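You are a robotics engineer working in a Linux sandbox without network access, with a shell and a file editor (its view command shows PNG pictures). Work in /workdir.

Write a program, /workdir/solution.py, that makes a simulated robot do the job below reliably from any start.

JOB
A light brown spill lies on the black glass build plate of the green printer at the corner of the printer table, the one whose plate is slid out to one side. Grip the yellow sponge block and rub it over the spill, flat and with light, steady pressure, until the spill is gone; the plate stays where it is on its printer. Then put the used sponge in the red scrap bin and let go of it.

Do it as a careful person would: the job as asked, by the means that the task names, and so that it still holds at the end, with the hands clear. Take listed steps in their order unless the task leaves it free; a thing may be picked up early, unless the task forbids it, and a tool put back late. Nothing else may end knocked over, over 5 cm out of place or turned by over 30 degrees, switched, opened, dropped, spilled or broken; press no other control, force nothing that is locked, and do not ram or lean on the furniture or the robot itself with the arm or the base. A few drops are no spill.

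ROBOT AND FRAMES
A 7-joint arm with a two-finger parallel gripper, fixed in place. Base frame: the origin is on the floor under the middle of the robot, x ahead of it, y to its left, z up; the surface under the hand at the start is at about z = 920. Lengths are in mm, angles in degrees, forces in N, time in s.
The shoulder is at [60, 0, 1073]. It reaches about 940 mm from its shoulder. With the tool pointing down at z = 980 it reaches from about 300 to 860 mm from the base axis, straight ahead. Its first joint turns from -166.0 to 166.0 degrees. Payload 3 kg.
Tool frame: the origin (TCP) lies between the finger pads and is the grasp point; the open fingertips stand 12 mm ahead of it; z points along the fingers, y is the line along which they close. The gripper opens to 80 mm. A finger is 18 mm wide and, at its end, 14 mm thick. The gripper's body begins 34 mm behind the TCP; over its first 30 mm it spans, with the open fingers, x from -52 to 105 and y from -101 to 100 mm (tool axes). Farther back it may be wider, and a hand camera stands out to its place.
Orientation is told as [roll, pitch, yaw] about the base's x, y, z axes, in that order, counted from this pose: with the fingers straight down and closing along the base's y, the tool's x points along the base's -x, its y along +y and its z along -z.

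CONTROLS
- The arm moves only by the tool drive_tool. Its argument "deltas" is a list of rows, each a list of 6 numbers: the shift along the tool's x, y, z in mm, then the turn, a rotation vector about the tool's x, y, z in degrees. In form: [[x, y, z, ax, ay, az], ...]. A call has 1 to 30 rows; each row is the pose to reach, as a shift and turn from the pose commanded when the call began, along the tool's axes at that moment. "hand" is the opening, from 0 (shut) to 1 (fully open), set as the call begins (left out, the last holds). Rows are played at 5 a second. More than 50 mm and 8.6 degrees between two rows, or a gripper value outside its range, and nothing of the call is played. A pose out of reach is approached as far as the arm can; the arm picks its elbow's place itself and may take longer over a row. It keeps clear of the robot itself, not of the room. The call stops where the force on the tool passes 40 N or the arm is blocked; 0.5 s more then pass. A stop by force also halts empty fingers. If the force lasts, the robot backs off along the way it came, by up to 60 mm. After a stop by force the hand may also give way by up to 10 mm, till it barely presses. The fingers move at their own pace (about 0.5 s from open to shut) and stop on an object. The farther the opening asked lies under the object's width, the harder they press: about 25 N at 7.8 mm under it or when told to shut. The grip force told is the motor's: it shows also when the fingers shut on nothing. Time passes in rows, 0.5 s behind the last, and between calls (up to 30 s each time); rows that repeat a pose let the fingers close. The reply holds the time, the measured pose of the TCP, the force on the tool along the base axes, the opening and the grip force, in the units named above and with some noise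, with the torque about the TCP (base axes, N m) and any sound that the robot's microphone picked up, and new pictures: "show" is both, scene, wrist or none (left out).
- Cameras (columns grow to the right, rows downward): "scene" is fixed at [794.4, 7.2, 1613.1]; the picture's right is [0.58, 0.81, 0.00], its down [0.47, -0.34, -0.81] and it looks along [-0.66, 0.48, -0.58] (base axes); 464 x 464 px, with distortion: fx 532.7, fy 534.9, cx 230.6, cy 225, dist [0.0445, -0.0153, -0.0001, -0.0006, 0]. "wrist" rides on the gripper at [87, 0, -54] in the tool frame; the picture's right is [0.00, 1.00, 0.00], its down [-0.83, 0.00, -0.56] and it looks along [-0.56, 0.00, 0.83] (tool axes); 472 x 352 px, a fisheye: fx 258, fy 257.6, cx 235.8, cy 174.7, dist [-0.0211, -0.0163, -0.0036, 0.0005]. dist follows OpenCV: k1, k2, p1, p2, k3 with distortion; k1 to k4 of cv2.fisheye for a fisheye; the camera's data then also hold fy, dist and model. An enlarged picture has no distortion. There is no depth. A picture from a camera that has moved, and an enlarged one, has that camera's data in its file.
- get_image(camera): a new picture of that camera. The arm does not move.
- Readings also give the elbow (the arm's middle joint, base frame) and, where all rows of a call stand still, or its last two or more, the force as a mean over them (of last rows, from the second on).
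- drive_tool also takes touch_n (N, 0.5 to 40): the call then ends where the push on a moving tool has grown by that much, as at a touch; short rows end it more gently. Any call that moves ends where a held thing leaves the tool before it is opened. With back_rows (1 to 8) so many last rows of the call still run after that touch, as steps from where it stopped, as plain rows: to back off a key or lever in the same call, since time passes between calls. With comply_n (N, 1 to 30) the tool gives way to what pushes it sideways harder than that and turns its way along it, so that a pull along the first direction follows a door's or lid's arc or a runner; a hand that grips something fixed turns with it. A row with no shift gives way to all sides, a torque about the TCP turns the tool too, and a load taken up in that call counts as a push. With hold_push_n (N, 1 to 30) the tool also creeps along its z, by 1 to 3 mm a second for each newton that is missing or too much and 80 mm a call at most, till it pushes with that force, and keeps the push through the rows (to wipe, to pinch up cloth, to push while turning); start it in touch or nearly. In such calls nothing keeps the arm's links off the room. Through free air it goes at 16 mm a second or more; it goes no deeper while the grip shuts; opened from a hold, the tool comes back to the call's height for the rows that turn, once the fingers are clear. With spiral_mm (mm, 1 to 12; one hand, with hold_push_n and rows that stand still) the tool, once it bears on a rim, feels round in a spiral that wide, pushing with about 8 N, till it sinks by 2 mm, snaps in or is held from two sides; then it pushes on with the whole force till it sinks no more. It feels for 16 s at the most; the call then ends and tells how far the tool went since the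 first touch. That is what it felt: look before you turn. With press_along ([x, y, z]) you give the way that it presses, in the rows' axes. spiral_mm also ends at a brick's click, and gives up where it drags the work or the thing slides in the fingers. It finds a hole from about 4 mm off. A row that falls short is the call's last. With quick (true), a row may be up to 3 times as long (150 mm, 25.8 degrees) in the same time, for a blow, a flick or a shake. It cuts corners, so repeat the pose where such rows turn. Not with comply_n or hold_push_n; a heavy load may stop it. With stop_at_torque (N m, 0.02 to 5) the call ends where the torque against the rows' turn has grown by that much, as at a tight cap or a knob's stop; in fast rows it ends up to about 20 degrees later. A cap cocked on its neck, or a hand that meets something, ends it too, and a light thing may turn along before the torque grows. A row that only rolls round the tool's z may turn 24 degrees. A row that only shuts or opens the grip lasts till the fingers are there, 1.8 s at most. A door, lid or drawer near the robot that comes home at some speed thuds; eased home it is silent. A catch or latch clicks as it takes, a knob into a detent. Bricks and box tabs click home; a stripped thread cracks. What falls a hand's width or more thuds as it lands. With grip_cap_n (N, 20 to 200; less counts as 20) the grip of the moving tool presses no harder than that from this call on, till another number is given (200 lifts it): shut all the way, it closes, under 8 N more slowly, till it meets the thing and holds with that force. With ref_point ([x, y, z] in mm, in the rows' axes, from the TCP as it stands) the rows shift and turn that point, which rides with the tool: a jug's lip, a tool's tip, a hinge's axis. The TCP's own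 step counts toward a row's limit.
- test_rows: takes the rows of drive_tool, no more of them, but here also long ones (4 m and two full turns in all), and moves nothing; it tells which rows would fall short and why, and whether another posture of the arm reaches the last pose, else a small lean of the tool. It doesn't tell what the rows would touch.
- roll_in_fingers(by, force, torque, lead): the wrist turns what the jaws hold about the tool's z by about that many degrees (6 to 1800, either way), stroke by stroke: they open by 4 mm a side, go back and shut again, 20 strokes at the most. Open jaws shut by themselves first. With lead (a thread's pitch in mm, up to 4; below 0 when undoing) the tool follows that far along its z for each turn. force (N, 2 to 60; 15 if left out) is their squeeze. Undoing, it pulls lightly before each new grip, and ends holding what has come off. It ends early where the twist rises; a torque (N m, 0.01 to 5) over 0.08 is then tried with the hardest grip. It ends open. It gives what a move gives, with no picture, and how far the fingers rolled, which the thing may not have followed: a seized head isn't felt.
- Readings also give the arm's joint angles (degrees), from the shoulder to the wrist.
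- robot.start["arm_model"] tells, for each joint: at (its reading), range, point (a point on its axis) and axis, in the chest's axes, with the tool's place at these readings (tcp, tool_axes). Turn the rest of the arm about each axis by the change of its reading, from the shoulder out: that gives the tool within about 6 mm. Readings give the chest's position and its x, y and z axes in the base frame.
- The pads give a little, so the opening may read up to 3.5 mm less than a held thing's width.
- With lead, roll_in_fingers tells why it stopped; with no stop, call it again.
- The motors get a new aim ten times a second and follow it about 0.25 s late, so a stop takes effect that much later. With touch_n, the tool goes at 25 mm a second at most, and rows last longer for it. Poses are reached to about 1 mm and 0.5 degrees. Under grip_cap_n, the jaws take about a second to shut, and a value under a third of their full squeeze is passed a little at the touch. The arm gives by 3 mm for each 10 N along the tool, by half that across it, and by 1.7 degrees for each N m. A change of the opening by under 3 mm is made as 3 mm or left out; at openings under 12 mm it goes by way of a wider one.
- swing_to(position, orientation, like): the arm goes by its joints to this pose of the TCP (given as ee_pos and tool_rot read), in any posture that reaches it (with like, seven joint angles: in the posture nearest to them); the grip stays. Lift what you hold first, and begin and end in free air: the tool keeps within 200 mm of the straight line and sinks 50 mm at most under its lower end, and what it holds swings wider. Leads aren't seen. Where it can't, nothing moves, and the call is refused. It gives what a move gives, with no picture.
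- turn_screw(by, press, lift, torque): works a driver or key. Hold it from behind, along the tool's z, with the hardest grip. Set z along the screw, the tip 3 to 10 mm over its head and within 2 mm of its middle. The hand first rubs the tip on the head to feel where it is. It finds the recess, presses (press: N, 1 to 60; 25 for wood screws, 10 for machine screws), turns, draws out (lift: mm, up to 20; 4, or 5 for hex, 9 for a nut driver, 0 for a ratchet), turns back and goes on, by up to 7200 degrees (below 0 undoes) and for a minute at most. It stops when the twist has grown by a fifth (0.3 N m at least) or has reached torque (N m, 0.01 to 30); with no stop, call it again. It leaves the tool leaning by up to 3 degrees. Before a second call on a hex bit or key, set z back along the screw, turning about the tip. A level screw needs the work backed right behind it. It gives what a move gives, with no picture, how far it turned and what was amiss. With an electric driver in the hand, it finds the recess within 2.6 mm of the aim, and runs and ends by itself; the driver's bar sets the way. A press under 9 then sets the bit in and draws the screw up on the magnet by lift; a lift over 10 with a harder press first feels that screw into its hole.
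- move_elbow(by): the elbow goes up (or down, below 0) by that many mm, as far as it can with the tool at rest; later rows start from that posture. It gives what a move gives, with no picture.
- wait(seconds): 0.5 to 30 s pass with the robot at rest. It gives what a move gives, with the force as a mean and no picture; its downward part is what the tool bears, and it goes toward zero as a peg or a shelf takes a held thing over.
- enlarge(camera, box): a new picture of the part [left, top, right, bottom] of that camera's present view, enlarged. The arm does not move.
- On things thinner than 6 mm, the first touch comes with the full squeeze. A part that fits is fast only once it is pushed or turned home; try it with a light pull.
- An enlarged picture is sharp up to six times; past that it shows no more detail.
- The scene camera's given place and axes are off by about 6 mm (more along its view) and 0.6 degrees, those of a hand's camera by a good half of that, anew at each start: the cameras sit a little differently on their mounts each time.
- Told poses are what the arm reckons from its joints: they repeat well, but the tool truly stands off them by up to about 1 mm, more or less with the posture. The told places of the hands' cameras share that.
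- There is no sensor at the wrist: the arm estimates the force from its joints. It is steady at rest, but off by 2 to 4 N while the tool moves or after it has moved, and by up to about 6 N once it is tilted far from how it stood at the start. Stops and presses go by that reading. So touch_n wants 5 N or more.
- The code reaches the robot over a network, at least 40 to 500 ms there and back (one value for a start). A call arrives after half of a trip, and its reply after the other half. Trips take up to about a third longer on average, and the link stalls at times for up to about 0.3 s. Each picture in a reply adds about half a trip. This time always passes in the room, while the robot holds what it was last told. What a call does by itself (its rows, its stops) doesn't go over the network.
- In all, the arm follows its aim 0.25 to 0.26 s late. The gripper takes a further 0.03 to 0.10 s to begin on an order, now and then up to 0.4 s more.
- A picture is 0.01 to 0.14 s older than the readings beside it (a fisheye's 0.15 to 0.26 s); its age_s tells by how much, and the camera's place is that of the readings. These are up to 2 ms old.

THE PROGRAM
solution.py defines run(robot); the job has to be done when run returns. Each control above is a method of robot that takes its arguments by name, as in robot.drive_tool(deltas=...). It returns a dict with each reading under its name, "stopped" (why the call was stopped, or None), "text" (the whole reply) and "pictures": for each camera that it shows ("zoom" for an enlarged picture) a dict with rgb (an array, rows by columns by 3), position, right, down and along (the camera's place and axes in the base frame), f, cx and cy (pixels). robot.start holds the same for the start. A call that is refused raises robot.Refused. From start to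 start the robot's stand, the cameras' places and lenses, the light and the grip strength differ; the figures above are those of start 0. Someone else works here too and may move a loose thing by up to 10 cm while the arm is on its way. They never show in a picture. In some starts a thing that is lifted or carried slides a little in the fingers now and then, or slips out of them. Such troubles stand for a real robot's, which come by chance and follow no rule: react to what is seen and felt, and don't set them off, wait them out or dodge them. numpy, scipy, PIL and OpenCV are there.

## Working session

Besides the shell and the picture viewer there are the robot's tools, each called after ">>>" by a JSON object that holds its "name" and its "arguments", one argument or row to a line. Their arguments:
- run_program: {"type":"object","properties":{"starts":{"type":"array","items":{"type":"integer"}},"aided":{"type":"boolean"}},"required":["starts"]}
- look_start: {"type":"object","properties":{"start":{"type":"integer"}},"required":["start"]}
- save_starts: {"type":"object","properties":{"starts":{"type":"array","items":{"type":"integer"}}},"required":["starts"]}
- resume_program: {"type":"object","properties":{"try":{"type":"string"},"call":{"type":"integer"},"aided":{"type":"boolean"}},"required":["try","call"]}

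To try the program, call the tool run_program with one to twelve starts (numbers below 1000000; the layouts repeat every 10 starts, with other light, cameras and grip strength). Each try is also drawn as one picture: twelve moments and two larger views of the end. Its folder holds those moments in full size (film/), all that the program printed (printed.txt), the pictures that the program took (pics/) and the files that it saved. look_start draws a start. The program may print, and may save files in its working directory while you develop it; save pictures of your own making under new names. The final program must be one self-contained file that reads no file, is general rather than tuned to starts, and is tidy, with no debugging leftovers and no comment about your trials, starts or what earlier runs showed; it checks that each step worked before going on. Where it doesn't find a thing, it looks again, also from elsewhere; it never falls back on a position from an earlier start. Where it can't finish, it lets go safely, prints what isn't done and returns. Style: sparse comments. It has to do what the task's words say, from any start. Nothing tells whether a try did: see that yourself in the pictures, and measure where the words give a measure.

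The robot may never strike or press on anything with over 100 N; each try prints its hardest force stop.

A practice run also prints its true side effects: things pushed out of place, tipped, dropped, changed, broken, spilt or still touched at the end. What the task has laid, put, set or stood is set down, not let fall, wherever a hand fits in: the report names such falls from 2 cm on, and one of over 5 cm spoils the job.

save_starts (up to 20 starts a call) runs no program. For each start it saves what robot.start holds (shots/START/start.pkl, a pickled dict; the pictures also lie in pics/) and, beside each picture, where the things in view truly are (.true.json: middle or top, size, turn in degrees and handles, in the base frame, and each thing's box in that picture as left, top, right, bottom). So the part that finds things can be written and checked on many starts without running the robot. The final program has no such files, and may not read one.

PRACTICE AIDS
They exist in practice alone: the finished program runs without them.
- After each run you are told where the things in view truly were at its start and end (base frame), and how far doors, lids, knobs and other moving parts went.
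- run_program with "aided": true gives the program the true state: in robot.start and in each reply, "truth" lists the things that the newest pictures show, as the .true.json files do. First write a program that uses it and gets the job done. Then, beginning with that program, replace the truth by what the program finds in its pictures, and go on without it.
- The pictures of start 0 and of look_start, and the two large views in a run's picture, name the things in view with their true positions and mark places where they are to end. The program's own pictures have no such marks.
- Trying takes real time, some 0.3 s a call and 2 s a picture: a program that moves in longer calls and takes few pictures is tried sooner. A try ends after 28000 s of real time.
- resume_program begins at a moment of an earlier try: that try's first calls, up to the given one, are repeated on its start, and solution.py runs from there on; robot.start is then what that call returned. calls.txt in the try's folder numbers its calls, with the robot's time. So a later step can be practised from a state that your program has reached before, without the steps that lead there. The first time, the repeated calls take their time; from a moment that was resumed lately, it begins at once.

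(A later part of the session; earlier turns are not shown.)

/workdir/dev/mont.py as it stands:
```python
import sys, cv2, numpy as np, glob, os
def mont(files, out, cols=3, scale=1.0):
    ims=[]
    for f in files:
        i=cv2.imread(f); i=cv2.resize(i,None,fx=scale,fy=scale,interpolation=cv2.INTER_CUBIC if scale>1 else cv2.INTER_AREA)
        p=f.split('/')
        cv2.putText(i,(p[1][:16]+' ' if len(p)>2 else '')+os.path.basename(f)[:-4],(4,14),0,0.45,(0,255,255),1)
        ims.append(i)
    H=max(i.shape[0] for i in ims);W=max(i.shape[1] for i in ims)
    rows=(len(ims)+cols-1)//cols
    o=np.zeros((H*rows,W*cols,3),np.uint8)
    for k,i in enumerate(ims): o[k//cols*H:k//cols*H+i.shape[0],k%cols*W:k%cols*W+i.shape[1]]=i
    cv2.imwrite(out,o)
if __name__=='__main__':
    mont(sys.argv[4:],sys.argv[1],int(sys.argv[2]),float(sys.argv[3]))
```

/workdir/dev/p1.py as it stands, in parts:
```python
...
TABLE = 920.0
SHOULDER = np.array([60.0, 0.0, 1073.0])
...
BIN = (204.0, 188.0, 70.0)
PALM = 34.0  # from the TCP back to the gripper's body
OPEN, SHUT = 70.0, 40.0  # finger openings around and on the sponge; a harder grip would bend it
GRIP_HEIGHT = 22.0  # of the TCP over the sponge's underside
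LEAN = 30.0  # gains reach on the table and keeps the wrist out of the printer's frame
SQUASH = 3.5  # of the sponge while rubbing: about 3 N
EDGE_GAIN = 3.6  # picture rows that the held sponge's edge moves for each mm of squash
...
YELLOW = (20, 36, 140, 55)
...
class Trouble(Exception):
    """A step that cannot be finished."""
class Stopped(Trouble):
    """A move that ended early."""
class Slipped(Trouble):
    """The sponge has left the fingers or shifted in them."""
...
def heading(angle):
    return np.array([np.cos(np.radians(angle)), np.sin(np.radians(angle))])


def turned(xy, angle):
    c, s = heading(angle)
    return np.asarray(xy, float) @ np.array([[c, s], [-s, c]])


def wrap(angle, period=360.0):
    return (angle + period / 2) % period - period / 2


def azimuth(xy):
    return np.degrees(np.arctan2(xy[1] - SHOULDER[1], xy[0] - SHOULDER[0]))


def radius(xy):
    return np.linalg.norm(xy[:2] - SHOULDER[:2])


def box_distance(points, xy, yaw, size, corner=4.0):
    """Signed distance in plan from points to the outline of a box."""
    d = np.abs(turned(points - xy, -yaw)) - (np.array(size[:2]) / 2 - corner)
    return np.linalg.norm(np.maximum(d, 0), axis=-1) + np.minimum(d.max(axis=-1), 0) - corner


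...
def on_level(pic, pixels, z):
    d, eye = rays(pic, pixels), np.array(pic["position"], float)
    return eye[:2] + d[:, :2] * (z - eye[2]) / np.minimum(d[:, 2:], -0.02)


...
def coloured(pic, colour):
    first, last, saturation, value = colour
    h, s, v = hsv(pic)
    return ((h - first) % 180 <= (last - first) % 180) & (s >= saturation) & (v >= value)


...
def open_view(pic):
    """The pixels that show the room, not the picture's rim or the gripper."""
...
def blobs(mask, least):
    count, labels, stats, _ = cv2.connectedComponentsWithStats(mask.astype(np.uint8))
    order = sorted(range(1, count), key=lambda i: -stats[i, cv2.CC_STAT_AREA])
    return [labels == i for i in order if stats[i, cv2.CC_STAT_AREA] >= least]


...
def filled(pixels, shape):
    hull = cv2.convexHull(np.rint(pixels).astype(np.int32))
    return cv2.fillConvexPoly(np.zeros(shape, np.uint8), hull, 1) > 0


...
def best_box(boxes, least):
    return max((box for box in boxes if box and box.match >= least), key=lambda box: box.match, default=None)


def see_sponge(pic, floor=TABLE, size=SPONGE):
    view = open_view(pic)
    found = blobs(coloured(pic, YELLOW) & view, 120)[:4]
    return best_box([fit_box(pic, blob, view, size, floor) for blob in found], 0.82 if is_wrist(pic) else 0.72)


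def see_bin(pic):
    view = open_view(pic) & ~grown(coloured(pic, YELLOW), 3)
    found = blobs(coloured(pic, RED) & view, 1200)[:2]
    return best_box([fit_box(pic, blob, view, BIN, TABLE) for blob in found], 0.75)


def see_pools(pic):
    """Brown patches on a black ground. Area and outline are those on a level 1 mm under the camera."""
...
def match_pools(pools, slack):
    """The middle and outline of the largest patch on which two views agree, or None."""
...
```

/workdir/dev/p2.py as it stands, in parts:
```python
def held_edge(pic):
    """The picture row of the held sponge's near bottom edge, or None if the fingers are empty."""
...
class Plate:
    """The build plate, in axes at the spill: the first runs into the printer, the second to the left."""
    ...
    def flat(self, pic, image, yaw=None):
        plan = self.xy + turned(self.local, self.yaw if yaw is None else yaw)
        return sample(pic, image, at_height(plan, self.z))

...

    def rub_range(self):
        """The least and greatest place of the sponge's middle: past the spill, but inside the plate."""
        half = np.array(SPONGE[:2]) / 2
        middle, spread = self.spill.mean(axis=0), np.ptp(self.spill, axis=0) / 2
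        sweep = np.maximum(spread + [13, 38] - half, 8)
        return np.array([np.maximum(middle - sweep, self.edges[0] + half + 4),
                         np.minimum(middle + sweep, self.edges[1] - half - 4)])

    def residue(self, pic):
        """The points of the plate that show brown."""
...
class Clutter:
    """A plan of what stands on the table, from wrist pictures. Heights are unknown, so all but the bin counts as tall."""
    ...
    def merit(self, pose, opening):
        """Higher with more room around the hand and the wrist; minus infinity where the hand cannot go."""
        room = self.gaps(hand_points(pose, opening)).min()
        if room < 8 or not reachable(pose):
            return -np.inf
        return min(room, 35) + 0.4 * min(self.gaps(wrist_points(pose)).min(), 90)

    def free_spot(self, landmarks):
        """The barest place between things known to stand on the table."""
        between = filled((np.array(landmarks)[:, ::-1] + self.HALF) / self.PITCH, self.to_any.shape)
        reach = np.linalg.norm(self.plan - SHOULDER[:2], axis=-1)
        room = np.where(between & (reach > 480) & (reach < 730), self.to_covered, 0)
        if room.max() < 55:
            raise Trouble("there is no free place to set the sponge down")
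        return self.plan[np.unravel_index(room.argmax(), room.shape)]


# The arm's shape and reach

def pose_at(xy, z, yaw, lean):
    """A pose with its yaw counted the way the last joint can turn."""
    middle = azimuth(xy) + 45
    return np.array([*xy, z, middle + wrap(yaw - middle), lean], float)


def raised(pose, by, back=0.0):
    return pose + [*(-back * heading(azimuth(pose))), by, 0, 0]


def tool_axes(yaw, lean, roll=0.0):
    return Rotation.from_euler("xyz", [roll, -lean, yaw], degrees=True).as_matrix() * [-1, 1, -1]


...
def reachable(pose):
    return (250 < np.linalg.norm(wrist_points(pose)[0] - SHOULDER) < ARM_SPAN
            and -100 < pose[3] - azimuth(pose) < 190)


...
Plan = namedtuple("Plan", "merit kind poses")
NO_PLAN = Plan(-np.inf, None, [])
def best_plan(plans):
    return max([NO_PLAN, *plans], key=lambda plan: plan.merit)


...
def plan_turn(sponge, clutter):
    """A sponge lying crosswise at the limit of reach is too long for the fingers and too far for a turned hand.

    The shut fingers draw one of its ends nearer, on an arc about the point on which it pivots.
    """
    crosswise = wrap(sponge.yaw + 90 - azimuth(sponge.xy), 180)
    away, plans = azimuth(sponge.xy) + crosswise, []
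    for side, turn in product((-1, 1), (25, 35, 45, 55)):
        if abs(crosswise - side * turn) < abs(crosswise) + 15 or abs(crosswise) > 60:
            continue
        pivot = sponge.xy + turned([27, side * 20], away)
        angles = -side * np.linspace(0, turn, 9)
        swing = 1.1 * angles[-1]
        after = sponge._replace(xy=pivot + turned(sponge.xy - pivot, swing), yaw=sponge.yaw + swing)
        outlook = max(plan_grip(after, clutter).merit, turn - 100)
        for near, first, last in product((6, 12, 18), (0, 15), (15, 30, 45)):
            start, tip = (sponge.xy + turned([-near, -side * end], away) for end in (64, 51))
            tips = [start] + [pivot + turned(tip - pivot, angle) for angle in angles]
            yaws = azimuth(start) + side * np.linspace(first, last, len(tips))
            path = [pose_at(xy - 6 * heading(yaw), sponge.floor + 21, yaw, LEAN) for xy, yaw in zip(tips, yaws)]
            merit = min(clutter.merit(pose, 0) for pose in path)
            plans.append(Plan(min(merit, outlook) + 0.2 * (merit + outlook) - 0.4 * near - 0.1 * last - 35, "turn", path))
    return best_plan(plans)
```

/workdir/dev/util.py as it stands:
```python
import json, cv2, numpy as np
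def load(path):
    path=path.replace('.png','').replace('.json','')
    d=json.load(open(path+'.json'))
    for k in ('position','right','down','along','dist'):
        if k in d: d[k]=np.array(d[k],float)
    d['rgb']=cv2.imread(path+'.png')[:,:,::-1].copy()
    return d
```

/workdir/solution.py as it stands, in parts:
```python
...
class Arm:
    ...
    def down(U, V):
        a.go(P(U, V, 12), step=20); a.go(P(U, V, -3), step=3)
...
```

```bash
cd /workdir && python3 - <<'EOF'
s=open('dev/p2.py').read()
s=s.replace("""            tips = [start] + [pivot + turned(tip - pivot, angle) for angle in angles]
""","""            tips = [start, *(pivot + turned(tip - pivot, angle) for angle in angles), pivot + turned(start - pivot, angles[-1])]
""")
a=s.index("    def free_spot"); b=s.index("# The arm's shape")
s=s[:a]+'''    def parking(self, landmarks, grip):
        """A pose like the grip, on the barest place between things known to stand on the table."""
        between = filled((np.array(landmarks)[:, ::-1] + self.HALF) / self.PITCH, self.to_any.shape)
        reach = np.linalg.norm(self.plan - SHOULDER[:2], axis=-1)
        room = np.where(between & (reach > 480) & (reach < 730), self.to_covered, 0)
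        xy = self.plan[np.unravel_index(room.argmax(), room.shape)]
        poses = [pose_at(xy, TABLE + GRIP_HEIGHT, azimuth(xy) + turn, grip[4]) for turn in (0, -25, 25)]
        pose = max(poses, key=lambda pose: self.merit(pose, OPEN))
        if room.max() < 60 or self.merit(pose, OPEN) == -np.inf:
            raise Trouble("there is no free place to set the sponge down")
        return pose


'''+s[b:]
open('dev/p2.py','w').write(s)
EOF
cat > dev/p3.py <<'EOF'


def spiral(low, high, turns):
    """A path that widens from the middle of a range to its limits, so that the liquid is soaked up, not pushed off."""
    angle = np.linspace(0, 2 * np.pi * turns, 16 * turns + 1)
    width = np.minimum(angle / angle[-1] * 1.25, 1)
    return (low + high) / 2 + (high - low) / 2 * np.column_stack([np.sqrt(width) * np.sin(angle), width * np.cos(angle)])


# Moving

class Arm:
    def __init__(self, robot):
        self.robot = robot
        self.edge = None  # of the held sponge in the wrist picture, as it was gripped
        self.read(robot.start)

    def read(self, reply):
        roll, pitch, yaw = reply["tool_rot"]
        self.pose = pose_at(reply["ee_pos"][:2], reply["ee_pos"][2], yaw, -pitch)
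        self.axes = tool_axes(yaw, -pitch, roll)
        self.lift_force = reply["ft_force"][2]

    def picture(self, camera):
        return self.robot.get_image(camera=camera)["pictures"][camera]

    def drive(self, rows, **options):
        deltas = [[*((row[:3] - self.pose[:3]) @ self.axes),
                   *Rotation.from_matrix(self.axes.T @ tool_axes(*row[3:])).as_rotvec(degrees=True)] for row in rows]
        reply = self.robot.drive_tool(deltas=np.array(deltas).tolist(), **options)
        self.read(reply)
        return reply["stopped"]

    def move(self, *poses, step=40.0, **options):
        rows = [self.pose]
        for pose in poses:
            change = pose - rows[-1]
            count = max(np.linalg.norm(change[:3]) / step, np.linalg.norm(change[3:]) / 7.5, 1)
            rows += list(np.linspace(rows[-1], pose, int(np.ceil(count)) + 1)[1:])
        for first in range(1, len(rows), 30):
            stopped = self.drive(rows[first:first + 30], **options)
            if stopped and self.edge is not None and held_edge(self.picture("wrist")) is None:
                raise Slipped("the sponge slipped out of the fingers")
            if stopped and np.linalg.norm(self.pose[:3] - rows[first:first + 30][-1][:3]) > 3:
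                raise Stopped(f"a move ended early ({stopped})")

    def look(self, *poses, **options):
        self.move(*poses, **options)
        return self.picture("wrist")

    def fingers(self, opening):
        for _ in range(2):
            if not self.drive([self.pose] * 3, hand=opening / 80):
                return

    def check_hold(self, pic, shift=np.inf):
        edge = held_edge(pic)
        if edge is None or abs(edge - self.edge) > shift:
            raise Slipped("the sponge does not stay in place in the fingers")
        return edge

    def rise(self, z, **options):
        """Straight up at first, then also back, since the arm reaches less far higher up."""
        by = z - self.pose[2]
        if by > 0:
            self.move(raised(self.pose, min(by, 35), 3), step=12, **options)
        if by > 35:
            self.move(raised(self.pose, by - 35, 0.45 * (by - 35) * (radius(self.pose) > 520)), step=30, **options)

    def release(self):
        self.edge = None
        self.fingers(OPEN + 4)


# The job

class Job:
    LOOK_HEIGHT = TABLE + 230
    CARRY_HEIGHT = TABLE + 150

    def __init__(self, robot):
        self.arm = Arm(robot)
        self.first_pics = list(robot.start["pictures"].values())
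        self.wiped = self.binned = False
        self.plate = self.bin = self.clutter = self.overview = self.sponge_xy = None
        self.landmarks = []

    def work(self):
        self.plate = self.survey_plate()
        self.bin = self.find("scrap bin", lambda pics: best_box(map(see_bin, pics), 0), self.first_pics)
        self.sponge_xy = self.find("sponge", self.sponge_in, self.first_pics).xy
        self.landmarks = [self.plate.xy, self.bin.xy, self.sponge_xy]
        self.overview = self.arm.look(self.lookout(azimuth(np.mean(self.landmarks, axis=0)), 560, 5))
        for _ in range(6):
            try:
                self.take_sponge()
                if not self.wiped:
                    self.wipe()
                self.discard()
            except Slipped as slip:
                print(f"{slip}; taking it again")
                self.recover()
            if self.binned:
                return
        raise Trouble("the sponge keeps slipping")

    # Looking

    @staticmethod
    def lookout(bearing, distance=400, lean=14):
        return pose_at(SHOULDER[:2] + distance * heading(bearing), TABLE + 350, bearing, lean)

    def find(self, name, see, pics=()):
        """Looks in the given pictures, then in new ones from all round, the nearest direction first."""
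        pics, bearings = list(pics), [-10, 25, 60, 95, 130]
        while (thing := see(pics)) is None:
            if not bearings:
                raise Trouble(f"the {name} is nowhere to be seen")
            self.arm.rise(self.LOOK_HEIGHT)
            now = azimuth(self.arm.pose)
            bearing = min(bearings, key=lambda bearing: abs(bearing - now) + 0.5 * abs(bearing - 45))
            bearings.remove(bearing)
            way = np.linspace(now, bearing, int(abs(bearing - now) // 40) + 2)[1:]
            pics += [self.arm.look(*map(self.lookout, way)), self.arm.picture("scene")]
        return thing

    def survey_plate(self):
        def spill_in(pics, slack=30):
            return match_pools([pool for pic in pics for pool in see_pools(pic)], slack)

        middle, _ = self.find("spill", spill_in, self.first_pics)
        for height, sideways in ((160, 45), (190, 70)):
            yaw = azimuth(middle)
            views = [pose_at(middle[:2] + turned([-105, side], yaw), middle[2] + height, yaw, 15) for side in (sideways, -sideways)]
            self.arm.move(self.lookout(yaw, radius(middle) - 170))
            pics = [self.arm.look(view) for view in views]
            if spill := spill_in(pics, 8):
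                return Plate(pics, *spill)
        raise Trouble("the spill cannot be made out from close by")

    def sponge_in(self, pics):
        boxes = [see_sponge(pic) for pic in pics]
        on_plate = [see_sponge(pic, self.plate.z) for pic in pics]
        return best_box(boxes + [box for box in on_plate if box and self.plate.holds(box.xy)], 0)

    def view_of(self, xy):
        """The steepest view of a place that the arm reaches without going in under the printer."""
        if self.plate.holds(xy):
            return self.plate.hover()
        yaw = azimuth(xy)
        views = [pose_at(xy - back * heading(yaw), self.LOOK_HEIGHT, yaw, back / 10) for back in range(0, 240, 40)]
        return next((view for view in views if reachable(view) and radius(view) > 330 and self.plate.is_clear(view)), views[-1])

    def locate_sponge(self):
        for _ in range(3):
            view = self.view_of(self.sponge_xy)
            self.arm.rise(view[2])
            pic = self.arm.look(view)
            sponge = self.sponge_in([pic])
            if sponge and np.linalg.norm(sponge.xy - self.sponge_xy) < 60:
                self.sponge_xy, self.clutter = sponge.xy, Clutter([self.overview, pic])
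                return sponge
            self.sponge_xy = (sponge or self.find("sponge", self.sponge_in, [self.arm.picture("scene")])).xy
        raise Trouble("the sponge cannot be made out from close by")

    # Handling the sponge

    def take_sponge(self):
        for _ in range(10):
            sponge = self.locate_sponge()
            if sponge.floor > TABLE:
                plan = self.plate.plan_grip(sponge)
            else:
                plan = best_plan([plan_grip(sponge, self.clutter), plan_turn(sponge, self.clutter)])
            if plan.kind is None:
                raise Trouble("the sponge lies where the hand cannot get at it")
            try:
                poses = self.reach_for(sponge, plan)
                if poses and plan.kind == "turn":
                    self.arm.move(*poses, step=5, touch_n=15)
                elif poses and self.grip():
                    if plan.kind == "wipe":
                        return
                    self.park()
            except Stopped as stop:
                print(f"{stop}; looking again")
                if self.arm.edge is not None:
                    raise
        raise Trouble("the sponge could not be gripped")

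    def reach_for(self, sponge, plan):
        """Brings the fingers down to the plan's first pose and returns its poses, unless the sponge has been moved."""
        first = plan.poses[0]
        way = [raised(first, 210, 110)] if sponge.floor == TABLE else []
        pic = self.arm.look(*way, raised(first, 70, 22), hand=0 if plan.kind == "turn" else OPEN / 80)
        now = see_sponge(pic, sponge.floor)
        if now is None or np.linalg.norm(now.xy - sponge.xy) > 15 or abs(wrap(now.yaw - sponge.yaw, 180)) > 10:
            return None
        # A slanting view is surer across than along.
        across = heading(first[3] + 90)
        poses = [pose + [*(across * (across @ (now.xy - sponge.xy))), 0, 0, 0] for pose in plan.poses]
        self.arm.move(raised(poses[0], 38, 4), poses[0], step=8, touch_n=10)
        return poses

    def grip(self):
        arm = self.arm
        if held_edge(arm.picture("wrist")) is None:
            return False
        arm.fingers(SHUT)
        arm.edge = held_edge(arm.picture("wrist"))
        if arm.edge is None:
            arm.release()
            return False
        arm.rise(max(self.CARRY_HEIGHT, arm.pose[2] + 70))
        arm.check_hold(arm.picture("wrist"))
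        return True

    def park(self):
        arm, pose = self.arm, self.clutter.parking(self.landmarks, self.arm.pose)
        arm.rise(self.CARRY_HEIGHT)
        arm.check_hold(arm.look(raised(pose, self.CARRY_HEIGHT - pose[2]), raised(pose, 30), step=30))
        self.lower(pose)
        arm.release()
        self.sponge_xy = pose[:2]

    def lower(self, pose):
        """Goes down to a pose, or until the sponge is borne before that."""
        try:
            self.arm.move(pose, step=4, touch_n=7)
        except Stopped:
            if self.arm.pose[2] > pose[2] + 22:
                raise

    def recover(self):
        arm = self.arm
        if held_edge(arm.picture("wrist")) is not None:
            try:
                return self.park()
            except Slipped:
                pass
        self.sponge_xy = arm.pose[:2]
        arm.release()
        self.binned = self.wiped and self.lies_in_bin()

    # Wiping

    def press(self, place):
        """Lowers the sponge on the glass until its edge shows the wanted squash, and returns that height."""
        arm, touch = self.arm, self.plate.z + GRIP_HEIGHT
        arm.move(self.plate.pose(place, touch + 25), step=15)
        free, idle = np.inf, None
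        for z in np.arange(touch + 9, touch - 14, -1.5):
            free = min(free, edge := arm.check_hold(arm.look(self.plate.pose(place, z), step=4, touch_n=10)))
            idle = arm.lift_force if idle is None else idle
            squash = (edge - free) / EDGE_GAIN
            if squash > SQUASH - 1.5 or arm.lift_force - idle > 6:
                return arm.pose[2] - (SQUASH - squash if squash > SQUASH - 1.5 else -1)
        raise Trouble("the sponge does not meet the plate")

    def wipe(self):
        arm, plate = self.arm, self.plate
        low, high = plate.rub_range()
        arm.check_hold(arm.look(plate.hover(), step=30), 16)
        for turns in (10, 5, 5, 5):
            z = self.press((low + high) / 2)
            arm.move(*[plate.pose((low + high) / 2, z)] * 8)
            arm.move(*[plate.pose(place, z) for place in [*spiral(low, high, turns), (low + high) / 2]], step=8, touch_n=15)
            arm.move(raised(arm.pose, 20), step=7)
            pics = [arm.look(plate.hover(side), step=20) for side in (25, -25)]
            arm.check_hold(pics[-1])
            self.wiped = all(len(plate.residue(pic)) < 6 for pic in pics)
            if self.wiped:
                return
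            arm.check_hold(pics[-1], 24)

    # Throwing away

    def over_bin(self, ahead, z):
        yaw = azimuth(self.bin.xy)
        return pose_at(self.bin.xy + ahead * heading(yaw), z, yaw, 0)

    def locate_bin(self):
        self.bin = see_bin(self.arm.picture("scene")) or self.bin
        for _ in range(4):
            pic = self.arm.look(self.over_bin(-35, self.CARRY_HEIGHT), step=30)
            self.arm.check_hold(pic)
            before, found = self.bin, see_bin(pic)
            self.bin = found or self.find("scrap bin", lambda pics: best_box(map(see_bin, pics), 0))
            if found and np.linalg.norm(found.xy - before.xy) < 35:
                return
        raise Trouble("the scrap bin cannot be made out from close by")

    def lies_in_bin(self):
        self.arm.rise(self.LOOK_HEIGHT)
        pic = self.arm.look(self.over_bin(30, self.LOOK_HEIGHT))
        self.bin = see_bin(pic) or self.bin
        middles = [np.argwhere(blob).mean(axis=0)[::-1] for blob in blobs(coloured(pic, YELLOW) & open_view(pic), 500)]
        return any(box_distance(on_level(pic, [middle], TABLE + 30)[0], *self.bin[:3]) < -20 for middle in middles)

    def discard(self):
        """The gripper's body is wider than the bin, so the hand stands upright and lets the sponge's low end touch down."""
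        arm = self.arm
        self.locate_bin()
        pose = self.over_bin(18, TABLE + BIN[2] - PALM + 6)
        arm.move(raised(pose, 85), raised(pose, 40), step=15)
        self.lower(pose)
        arm.release()
        self.sponge_xy = pose[:2]
        self.binned = self.lies_in_bin()

    def give_up(self):
        if self.arm.edge is not None:
            try:
                self.park()
            except Slipped:
                self.arm.release()
        self.arm.rise(self.LOOK_HEIGHT)


def run(robot):
    job = Job(robot)
    try:
        job.work()
    except (Trouble, robot.Refused) as trouble:
        print(f"Stopped: {trouble}")
        try:
            job.give_up()
        except (Trouble, robot.Refused) as trouble:
            print(f"Could not draw back: {trouble}")
    print("The spill is wiped up." if job.wiped else "Not done: the spill is not wiped up.")
    print("The sponge is in the scrap bin." if job.binned else "Not done: the sponge is not in the scrap bin.")
EOF
python3 - <<'EOF'
s=open('/workdir/dev/p2.py').read()
s=s.replace('''    def rub_range(self):''','''    def hover(self, side=0):
        return self.pose(self.spill.mean(axis=0) + [-14, side], self.z + GRIP_HEIGHT + 75)

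    def holds(self, xy):
        local = turned(xy - self.xy, -self.yaw)
        return (self.edges[0] < local).all() and (local < self.edges[1] + [80, 0]).all()

    def is_clear(self, pose):
        """Whether a raised hand stays in front of the printer or well beside it."""
        inward, side = turned(pose[:2] - self.xy, -self.yaw)
        return inward < -70 or abs(side) > 260

    def plan_grip(self, sponge):
        skew = wrap(sponge.yaw - self.yaw, 180)
        spare = self.rub_range()[1, 0] + 8 - turned(sponge.xy - self.xy, -self.yaw)[0]
        if abs(skew) > 35 or spare < -20:
            return NO_PLAN
        pose = pose_at(sponge.xy + min(spare, 0) * heading(self.yaw + skew), self.z + GRIP_HEIGHT,
                       self.yaw + skew - np.clip(skew, -20, 20), LEAN)
        return Plan(0, "wipe" if spare > -5 else "fetch", [pose])

    def rub_range(self):''')
open('/workdir/dev/p2.py','w').write(s)
EOF
cat > dev/log.py <<'EOF'


_drive, _picture = Arm.drive, Arm.picture
_lines = []
def _d(self, rows, **o):
    s = _drive(self, rows, **o)
    _lines.append(f"{len(rows)} to {np.round(rows[-1], 1).tolist()} off {np.round(self.pose - rows[-1], 1).tolist()} Fz {self.lift_force} {o or ''} {s or ''}")
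    return s
def _p(self, cam):
    p = _picture(self, cam)
    _lines.append(f"   pic {cam} edge {held_edge(p) if cam == 'wrist' else ''}")
    return p
Arm.drive, Arm.picture = _d, _p
_plate = Plate.__init__
def _pl(self, *a):
    _plate(self, *a)
    _lines.append(f"PLATE {self.xy.round(1)} {self.z:.1f} {self.yaw:.1f} spill {self.spill.ravel().round()} edges {self.edges.ravel().round()} rub {self.rub_range().ravel().round()}")
Plate.__init__ = _pl
_res = Plate.residue
def _r(self, pic):
    r = _res(self, pic); _lines.append(f"RESIDUE {len(r)} {r.mean(0).round() if len(r) else ''}"); return r
Plate.residue = _r
_reach = Job.reach_for
def _rf(self, s, plan):
    _lines.append(f"PLAN {plan.kind} {plan.merit:.0f} sponge {s.xy.round(1)} {s.yaw % 180:.1f} {s.floor} {s.match:.2f}"); return _reach(self, s, plan)
Job.reach_for = _rf
_run = run
def run(robot):
    try:
        _run(robot)
    finally:
        open("log.txt", "w").write("\n".join(_lines) + "\n")
EOF
cat > dev/build.sh <<'EOF'
#!/bin/bash
cd /workdir; cat dev/p1.py dev/p2.py dev/p3.py > dev/sol.py
if [ "$1" = final ]; then cp dev/sol.py solution.py; else cat dev/sol.py dev/log.py > solution.py; fi
python3 -m pyflakes dev/sol.py 2>/dev/null; python3 -c "import solution"; wc -l solution.py
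EOF
chmod +x dev/build.sh; dev/build.sh; python3 --version
```

```text
810 solution.py
Python 3.13.15
```

>>> {"name": "run_program", "arguments": {
  "starts": [0]
}}

```text
start 0: the program ran to its end; ended at 318 s after 168 calls; force stops 0; side effects: none; picture: runs/011_start0/film.png
truly, at the start (base frame, mm): sponge middle [60.0, 890.0, 934.0]; scrap bin top [100.0, 460.0, 924.0], turned 0.0 degrees; scrap bin middle [100.0, 460.0, 955.0], turned 0.0 degrees; filament tangle middle [101.0, 455.0, 931.0], turned 47.0 degrees; curved visor middle [-133.0, 628.0, 1010.0], turned -4.0 degrees; microfibre cloth middle [92.0, 703.0, 921.0], its own corners [[-1.0, 593.0, 921.0], [196.0, 608.0, 921.0], [182.0, 806.0, 921.0], [-15.0, 791.0, 921.0]], 100% lying open; headband middle [-130.0, 669.0, 926.0], turned -4.0 degrees
truly, at the end (base frame, mm): sponge middle [95.0, 481.0, 953.0]; scrap bin top [100.0, 460.0, 924.0], turned 0.0 degrees; scrap bin middle [100.0, 460.0, 955.0], turned 0.0 degrees; filament tangle middle [101.0, 455.0, 931.0], turned 47.0 degrees; curved visor middle [-133.0, 628.0, 1010.0], turned -4.0 degrees; microfibre cloth middle [92.0, 703.0, 921.0], its own corners [[-1.0, 593.0, 921.0], [196.0, 608.0, 921.0], [182.0, 806.0, 921.0], [-15.0, 791.0, 921.0]], 100% lying open; headband middle [-130.0, 669.0, 926.0], turned -4.0 degrees; bed glue dauber middle [-70.0, 850.0, 972.0], turned 0.0 degrees; memory stick middle [497.0, 547.0, 977.0], turned -125.0 degrees; curved visor middle [-308.0, 648.0, 1010.0], turned 3.0 degrees; glue dish middle [-70.0, 850.0, 926.0], turned 0.0 degrees
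truly, parts that move: printer one bed slides from 0 (shut) to 75 (open) mm: 75 at the start, 74.9 to 75 on the way, 74.9 at the end; printer one feed wheel turns from 0 (shut) to 360 (open) degrees: -0 at the start, -0 to -0 on the way, -0 at the end; printer one arm slides from 0 (shut) to 62 (open) mm: -0 at the start, -0 to -0 on the way, -0 at the end; printer one lift carriage slides from 0 (shut) to 40 (open) mm: 40 at the start, 40 to 40 on the way, 40 at the end; printer one print button slides from 0 (shut) to 3 (open) mm: -0 at the start, -0 to -0 on the way, -0 at the end; printer one power switch turns from 0 (shut) to 50 (open) degrees: 50 at the start, 50 to 50 on the way, 50 at the end; printer one idler lever turns from 0 (shut) to 50 (open) degrees: -0 at the start, -0 to -0 on the way, -0 at the end; printer one home button slides from 0 (shut) to 3 (open) mm: -0 at the start, -0 to -0 on the way, -0 at the end
Not done: the spill is not wiped up.
The sponge is in the scrap bin.
```

```bash
cd /workdir; ls runs/011_start0 runs/011_start0/pics | tr '\n' ' ' | sed 's/[0-9]*_[a-z]*.json//g' | cut -c1-900; echo; f=$(find runs/011_start0 -name log.txt); cut -c1-170 $f | sed "s/'//g" | head -110
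```

```text
runs/011_start0: calls.txt film film.png log.txt pics printed.txt solution.py  runs/011_start0/pics:  000_scene.png  000_wrist.png  002_wrist.png  003_scene.png  005_wrist.png  006_scene.png  009_wrist.png  011_wrist.png  014_wrist.png  016_wrist.png  019_wrist.png  026_wrist.png  029_wrist.png  036_wrist.png  039_wrist.png  041_wrist.png  044_wrist.png  047_wrist.png  051_wrist.png  058_wrist.png  060_wrist.png  063_wrist.png  065_wrist.png  068_wrist.png  071_wrist.png  074_wrist.png  076_wrist.png  078_wrist.png  081_wrist.png  083_wrist.png  085_wrist.png  106_wrist.png  108_wrist.png  112_wrist.png  114_wrist.png  116_wrist.png  118_wrist.png  120_wrist.png  122_wrist.png  134_wrist.png  136_wrist.png  139_wrist.png  141_wrist.png  143_wrist.png  145_wrist.png  147_wrist.png  159_wrist.png  161_wrist.png  164_wrist.png  166_wrist.png  168_wrist.png  170_wrist.png  173_wrist.png  175

13 to [25.1, 398.5, 1270.0, 95.0, 14.0] off [-0.0, 0.3, -0.1, 0.1, -0.1] Fz -1.3  
   pic wrist edge None
   pic scene edge 
7 to [260.0, 346.4, 1270.0, 60.0, 14.0] off [0.4, -1.2, 1.0, 0.0, 0.4] Fz 0.3  
   pic wrist edge None
   pic scene edge 
5 to [426.4, 300.4, 1270.0, 39.3, 14.0] off [-0.2, -0.1, 0.1, 0.1, -0.4] Fz -0.8  
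4 to [448.1, 376.4, 1144.2, 39.3, 15.0] off [0.1, 0.6, 0.2, -0.2, 0.2] Fz 0.6  
   pic wrist edge None
3 to [505.2, 306.8, 1144.2, 39.3, 15.0] off [-0.3, 0.2, 0.6, -0.0, 0.2] Fz -0.9  
   pic wrist edge None
PLATE [559.8 412.6] 986.3 55.5 spill [-35. -33.  40.  35.] edges [ -79. -131.   65.  131.] rub [-10. -47.  15.  49.]
10 to [232.8, 532.7, 1270.0, 72.0, 5.0] off [-0.6, 0.2, -1.6, 0.3, 0.0] Fz -0.9  
   pic wrist edge None
8 to [78.8, 743.6, 1150.0, 88.6, 12.0] off [0.8, 0.7, -0.7, -0.2, -0.4] Fz -0.8  
   pic wrist edge None
PLAN turn 19 sponge [ 62.2 890.2] 9.8 920.0 0.98
8 to [124.2, 867.3, 1011.0, 85.8, 30.0] off [0.0, -0.4, -0.2, 0.1, 0.1] Fz 0.0 {hand: 0} 
   pic wrist edge None
10 to [126.6, 889.1, 941.0, 85.8, 30.0] off [-0.5, 0.3, 1.4, -0.1, 0.3] Fz 0.1 {touch_n: 10} 
23 to [90.8, 832.6, 941.0, 115.8, 30.0] off [-0.5, -0.4, 0.1, -0.1, -0.1] Fz 0.1 {touch_n: 15} 
3 to [90.2, 829.2, 976.1, 115.7, 29.9] off [0.7, 0.2, -0.6, 0.0, -0.1] Fz -0.7  
7 to [88.0, 751.2, 1149.4, 115.7, 29.8] off [-1.2, -0.6, -0.1, -0.3, 0.3] Fz 0.6  
5 to [61.9, 770.2, 1150.0, 89.9, 12.0] off [0.0, 0.1, -0.2, -0.1, -0.2] Fz -0.7  
   pic wrist edge None
PLAN turn 5 sponge [ 39.7 880.5] 147.8 920.0 0.96
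8 to [91.1, 813.5, 1011.0, 102.9, 30.0] off [-1.0, 0.3, 0.7, 0.4, 0.0] Fz 0.9 {hand: 0} 
   pic wrist edge None
10 to [93.1, 835.7, 941.0, 102.9, 30.0] off [0.6, 0.2, -0.1, -0.1, 0.0] Fz 1.2 {touch_n: 10} 
15 to [58.8, 820.5, 941.0, 117.9, 30.0] off [-0.4, 0.7, -0.6, -0.1, 0.2] Fz 0.5 {touch_n: 15} 
3 to [58.4, 818.2, 975.4, 117.8, 30.2] off [0.5, -0.9, 0.6, 0.0, 0.0] Fz -1.3  
7 to [59.0, 738.7, 1150.6, 117.8, 30.2] off [-0.9, 0.4, 0.0, 0.0, 0.0] Fz 0.0  
5 to [42.5, 760.6, 1150.0, 91.3, 12.0] off [0.7, 0.2, -0.8, -0.3, -0.2] Fz 1.1  
   pic wrist edge None
PLAN fetch 42 sponge [ 32.8 880.2] 129.6 920.0 0.96
11 to [42.8, 846.6, 1012.0, 129.6, 30.0] off [-1.5, -0.3, 0.8, 0.4, 0.2] Fz -1.5 {hand: 0.875} 
   pic wrist edge None
10 to [43.4, 869.5, 942.0, 129.6, 30.0] off [0.5, 0.1, -0.1, 0.1, -0.2] Fz 0.3 {touch_n: 10} 
   pic wrist edge 224.275
3 to [43.9, 869.6, 941.9, 129.7, 29.8] off [0.1, 0.0, 0.4, 0.0, 0.0] Fz 0.8 {hand: 0.5} 
   pic wrist edge 222.925
3 to [44.1, 866.6, 977.3, 129.7, 29.8] off [0.0, -0.0, -1.3, -0.1, -0.1] Fz -2.0  
4 to [44.9, 824.9, 1068.7, 129.6, 29.7] off [0.6, 0.6, 1.2, -0.2, 0.1] Fz 1.3  
   pic wrist edge 221.45
1 to [45.6, 822.5, 1070.0, 129.4, 29.8] off [0.3, -0.4, -0.3, 0.0, 0.0] Fz 0.4  
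16 to [340.0, 620.0, 972.0, 65.7, 29.8] off [0.2, 1.3, 0.4, 0.2, 0.1] Fz -0.8  
   pic wrist edge 219.925
8 to [340.0, 620.0, 942.0, 65.7, 29.8] off [-0.1, -0.3, 0.0, -0.2, 0.0] Fz 2.3 {touch_n: 7} 
3 to [339.9, 619.7, 942.0, 65.5, 29.8] off [0.2, 0.3, -1.0, 0.0, 0.0] Fz 1.4 {hand: 0.925} 
3 to [338.9, 617.3, 976.0, 65.5, 29.8] off [0.3, -0.4, -0.1, 0.3, 0.1] Fz -0.2  
7 to [306.9, 545.6, 1149.9, 65.8, 29.9] off [0.1, -0.5, 0.3, -0.3, 0.0] Fz -1.6  
4 to [340.0, 620.0, 1150.0, 65.7, 0.0] off [-0.2, 0.6, 0.6, 0.2, -0.2] Fz -0.5  
   pic wrist edge None
PLAN wipe 71 sponge [350.1 637.6] 65.5 920.0 0.97
10 to [341.0, 617.5, 1012.0, 65.5, 30.0] off [-0.4, 1.4, -0.9, -0.1, 0.1] Fz 0.8 {hand: 0.875} 
   pic wrist edge None
10 to [349.1, 638.0, 942.0, 65.5, 30.0] off [0.4, -0.7, 0.3, -0.1, 0.2] Fz 0.9 {touch_n: 10} 
   pic wrist edge 209.475
3 to [349.5, 637.3, 942.3, 65.4, 30.2] off [-0.5, -0.2, 0.1, -0.2, -0.1] Fz 0.3 {hand: 0.5} 
   pic wrist edge 208.825
3 to [347.8, 634.4, 977.4, 65.2, 30.1] off [0.0, 0.1, -0.3, 0.0, -0.1] Fz -2.9  
4 to [330.6, 596.6, 1069.7, 65.2, 30.0] off [0.8, 0.1, -0.3, 0.2, 0.1] Fz -2.4  
   pic wrist edge 201.05
10 to [552.2, 403.8, 1083.3, 55.5, 30.0] off [-0.3, 0.1, 1.5, -0.1, 0.0] Fz -1.9  
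   pic wrist edge 197.0
4 to [560.1, 415.3, 1033.3, 55.5, 30.0] off [0.2, -0.8, -0.0, 0.1, 0.1] Fz -0.8  
4 to [560.1, 415.3, 1017.3, 55.5, 30.0] off [-0.1, 0.5, -0.0, 0.4, 0.1] Fz -0.9 {touch_n: 10} 
   pic wrist edge 198.35
1 to [560.1, 415.3, 1015.8, 55.5, 30.0] off [0.3, 0.3, 0.2, -0.1, -0.4] Fz -1.1 {touch_n: 10} 
   pic wrist edge 201.0
1 to [560.1, 415.3, 1014.3, 55.5, 30.0] off [-0.6, -0.7, 0.2, -0.1, 0.1] Fz -1.5 {touch_n: 10} 
   pic wrist edge 197.0
1 to [560.1, 415.3, 1012.8, 55.5, 30.0] off [0.2, 0.3, -0.3, -0.1, 0.1] Fz 0.9 {touch_n: 10} 
   pic wrist edge 202.0
1 to [560.1, 415.3, 1011.3, 55.5, 30.0] off [-0.0, 0.4, 0.5, -0.1, 0.1] Fz 1.1 {touch_n: 10} 
   pic wrist edge 201.7
1 to [560.1, 415.3, 1009.8, 55.5, 30.0] off [0.5, -0.2, 0.5, 0.3, 0.1] Fz 2.5 {touch_n: 10} 
   pic wrist edge 206.525
8 to [560.1, 415.3, 1009.4, 55.5, 30.0] off [0.3, -0.1, -0.4, -0.1, -0.4] Fz 3.2  
30 to [553.5, 413.1, 1009.4, 55.5, 30.0] off [-0.4, -0.9, -0.1, -0.1, 0.2] Fz 3.5 {touch_n: 15} 
30 to [562.6, 404.0, 1009.4, 55.5, 30.0] off [0.3, 0.4, 0.1, 0.4, 0.2] Fz 2.9 {touch_n: 15} 
30 to [535.4, 427.7, 1009.4, 55.5, 30.0] off [-0.4, -0.2, 0.4, -0.1, -0.3] Fz 1.0 {touch_n: 15} 
30 to [543.1, 436.6, 1009.4, 55.5, 30.0] off [-0.3, 1.1, -0.3, 0.4, 0.2] Fz 1.6 {touch_n: 15} 
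30 to [552.8, 433.9, 1009.4, 55.5, 30.0] off [-0.2, -0.1, -0.2, -0.1, -0.2] Fz 0.2 {touch_n: 15} 
30 to [537.2, 442.0, 1009.4, 55.5, 30.0] off [0.2, -0.7, -0.1, -0.1, 0.1] Fz 1.1 {touch_n: 15} 
30 to [526.3, 444.5, 1009.4, 55.5, 30.0] off [0.1, 0.3, 0.7, -0.1, 0.1] Fz 0.7 {touch_n: 15} 
30 to [520.8, 436.5, 1009.4, 55.5, 30.0] off [0.5, -0.5, -0.3, -0.1, 0.1] Fz 2.7 {touch_n: 15} 
8 to [560.1, 415.3, 1009.4, 55.5, 30.0] off [-0.2, 1.0, 0.2, 0.4, -0.2] Fz 1.0 {touch_n: 15} 
3 to [559.9, 416.3, 1029.6, 55.9, 29.8] off [-0.3, 0.1, -0.6, 0.0, 0.0] Fz -2.5  
4 to [531.6, 417.9, 1083.3, 55.5, 30.0] off [0.5, -0.7, -0.5, -0.2, -0.2] Fz -1.7  
   pic wrist edge 194.45
3 to [572.8, 389.7, 1083.3, 55.5, 30.0] off [-0.0, 0.4, 0.2, 0.3, 0.3] Fz -0.4  
   pic wrist edge 198.55
RESIDUE 488 [ 50. -77.]
4 to [560.1, 415.3, 1033.3, 55.5, 30.0] off [-0.1, -0.2, 0.3, -0.1, -0.1] Fz -0.9  
5 to [560.1, 415.3, 1017.3, 55.5, 30.0] off [0.3, 0.2, 0.3, -0.0, -0.1] Fz -0.6 {touch_n: 10} 
   pic wrist edge 198.0
1 to [560.1, 415.3, 1015.8, 55.5, 30.0] off [0.5, 0.2, -0.0, 0.2, 0.0] Fz -1.4 {touch_n: 10} 
   pic wrist edge 199.0
1 to [560.1, 415.3, 1014.3, 55.5, 30.0] off [-0.5, 0.4, -0.0, -0.0, -0.1] Fz -0.4 {touch_n: 10} 
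   pic wrist edge 198.0
1 to [560.1, 415.3, 1012.8, 55.5, 30.0] off [0.2, -0.5, 0.3, -0.0, -0.1] Fz -0.4 {touch_n: 10} 
   pic wrist edge 199.0
1 to [560.1, 415.3, 1011.3, 55.5, 30.0] off [0.4, -0.7, 0.1, -0.1, 0.5] Fz 1.2 {touch_n: 10} 
   pic wrist edge 205.0
1 to [560.1, 415.3, 1009.8, 55.5, 30.0] off [-0.4, 0.4, 0.1, 0.4, -0.4] Fz 2.0 {touch_n: 10} 
   pic wrist edge 209.0
8 to [560.1, 415.3, 1009.5, 55.5, 30.0] off [-0.6, 0.2, 0.0, -0.1, 0.2] Fz 1.1  
30 to [552.1, 411.0, 1009.5, 55.5, 30.0] off [0.8, -0.5, -0.1, -0.3, 0.2] Fz 0.2 {touch_n: 15} 
30 to [534.5, 438.1, 1009.5, 55.5, 30.0] off [-0.4, 0.4, -0.2, 0.5, -0.4] Fz 2.1 {touch_n: 15} 
```

View /workdir/runs/011_start0/film.png

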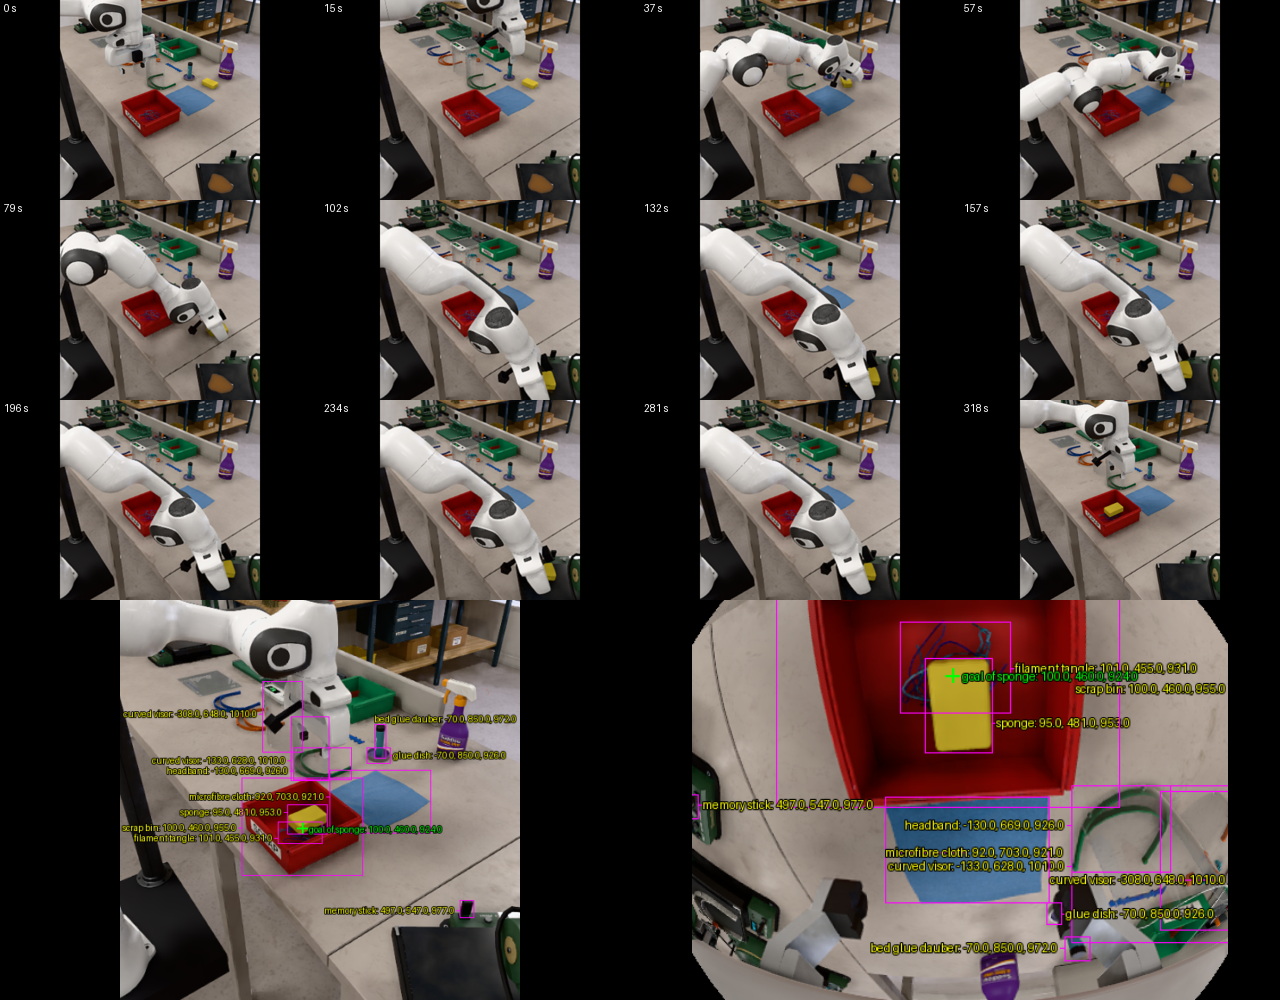

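```bash
cd /workdir && ls -l --time-style=full-iso runs/011_start0/solution.py runs/011_start0/film.png runs/011_start0/pics/00[02]_wrist.png solution.py | cut -c30-; tail -22 runs/011_start0/log.txt | cut -c1-150; grep RESID runs/011_start0/log.txt; cat > dev/t5.py <<'EOF'
import sys, glob
sys.path.insert(0,'dev')
from sol import *
from util import load
L=lambda k: load(f'runs/011_start0/pics/{k}_wrist')
pics=[L('009'),L('011')]
pl=Plate(pics,*match_pools(see_pools(pics[0])+see_pools(pics[1]),8))
ims=[]
for k in ('009','011','071','106','108','134'):
    p=L(k); im=np.dstack([pl.flat(p,p['rgb'][:,:,c]) for c in (2,1,0)])
    ims.append(cv2.resize((255*(im/255)**0.7).astype(np.uint8),None,fx=2,fy=2))
cv2.imwrite('/tmp/m1.png',np.vstack([np.hstack(ims[:3]),np.hstack(ims[3:])]))
EOF
python3 dev/t5.py; python3 dev/mont.py /tmp/m2.png 4 1.0 runs/011_start0/pics/{009,011,065,068,071,074,083,085,106,108}_wrist.png $(ls runs/011_start0/pics/*wrist.png | tail -2)
```

```text
838 1970-01-01 00:00:00.000000000 +0000 runs/011_start0/film.png
471 1970-01-01 00:00:00.000000000 +0000 runs/011_start0/pics/000_wrist.png
903 1970-01-01 00:00:00.000000000 +0000 runs/011_start0/pics/002_wrist.png
096 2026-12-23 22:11:15.702923967 +0000 runs/011_start0/solution.py
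096 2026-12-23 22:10:02.436236108 +0000 solution.py
8 to [560.1, 415.3, 1010.4, 55.5, 30.0] off [-0.7, -0.0, -0.7, 0.5, 0.0] Fz 1.6  
30 to [552.1, 411.0, 1010.4, 55.5, 30.0] off [0.0, 0.0, 0.4, -0.0, 0.0] Fz -0.3 {'touch_n': 15} 
30 to [534.5, 438.1, 1010.4, 55.5, 30.0] off [-0.5, -0.5, -0.3, 0.3, 0.0] Fz 0.7 {'touch_n': 15} 
30 to [526.3, 444.5, 1010.4, 55.5, 30.0] off [0.2, 0.3, 0.1, 0.1, -0.1] Fz 1.4 {'touch_n': 15} 
30 to [520.8, 436.5, 1010.4, 55.5, 30.0] off [-0.1, -0.3, -0.0, -0.2, 0.0] Fz 0.0 {'touch_n': 15} 
8 to [560.1, 415.3, 1010.4, 55.5, 30.0] off [0.6, 0.4, 0.2, 0.1, 0.0] Fz 0.6 {'touch_n': 15} 
3 to [560.7, 415.7, 1030.6, 55.6, 30.0] off [-0.6, -0.4, -0.3, 0.0, 0.0] Fz -2.0  
4 to [531.6, 417.9, 1083.3, 55.5, 30.0] off [-0.0, -0.1, -0.2, -0.2, 0.0] Fz -2.2  
   pic wrist edge 194.0
3 to [572.8, 389.7, 1083.3, 55.5, 30.0] off [0.1, 0.3, 0.5, 0.1, 0.0] Fz -2.8  
   pic wrist edge 200.0
RESIDUE 490 [ 50. -85.]
   pic scene edge 
16 to [97.9, 423.7, 1070.0, 84.9, 0.0] off [0.2, -1.1, -0.1, 0.2, -0.0] Fz -2.1  
   pic wrist edge 200.15
8 to [95.6, 485.5, 1002.0, 85.8, 0.0] off [0.1, -0.0, -0.1, -0.3, 0.1] Fz -0.7  
10 to [95.6, 485.5, 962.0, 85.8, 0.0] off [-0.2, 0.1, 0.2, 0.2, 0.3] Fz 1.4 {'touch_n': 7} 
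3 to [95.4, 485.6, 962.2, 86.0, 0.3] off [0.1, 0.1, 0.0, 0.0, -0.4] Fz -0.1 {'hand': 0.925} 
3 to [95.3, 482.7, 997.2, 86.0, -0.1] off [-0.6, -0.4, 0.4, 0.0, 0.0] Fz -2.4  
6 to [94.7, 482.3, 1150.4, 86.0, -0.1] off [1.2, -1.0, -0.5, 0.0, 0.0] Fz -1.6  
1 to [96.5, 497.5, 1150.0, 85.8, 0.0] off [-0.4, 1.0, -0.1, 0.2, -0.2] Fz -0.6  
   pic wrist edge None
RESIDUE 488 [ 50. -77.]
RESIDUE 461 [ 51. -84.]
RESIDUE 467 [ 50. -86.]
RESIDUE 490 [ 50. -85.]
```

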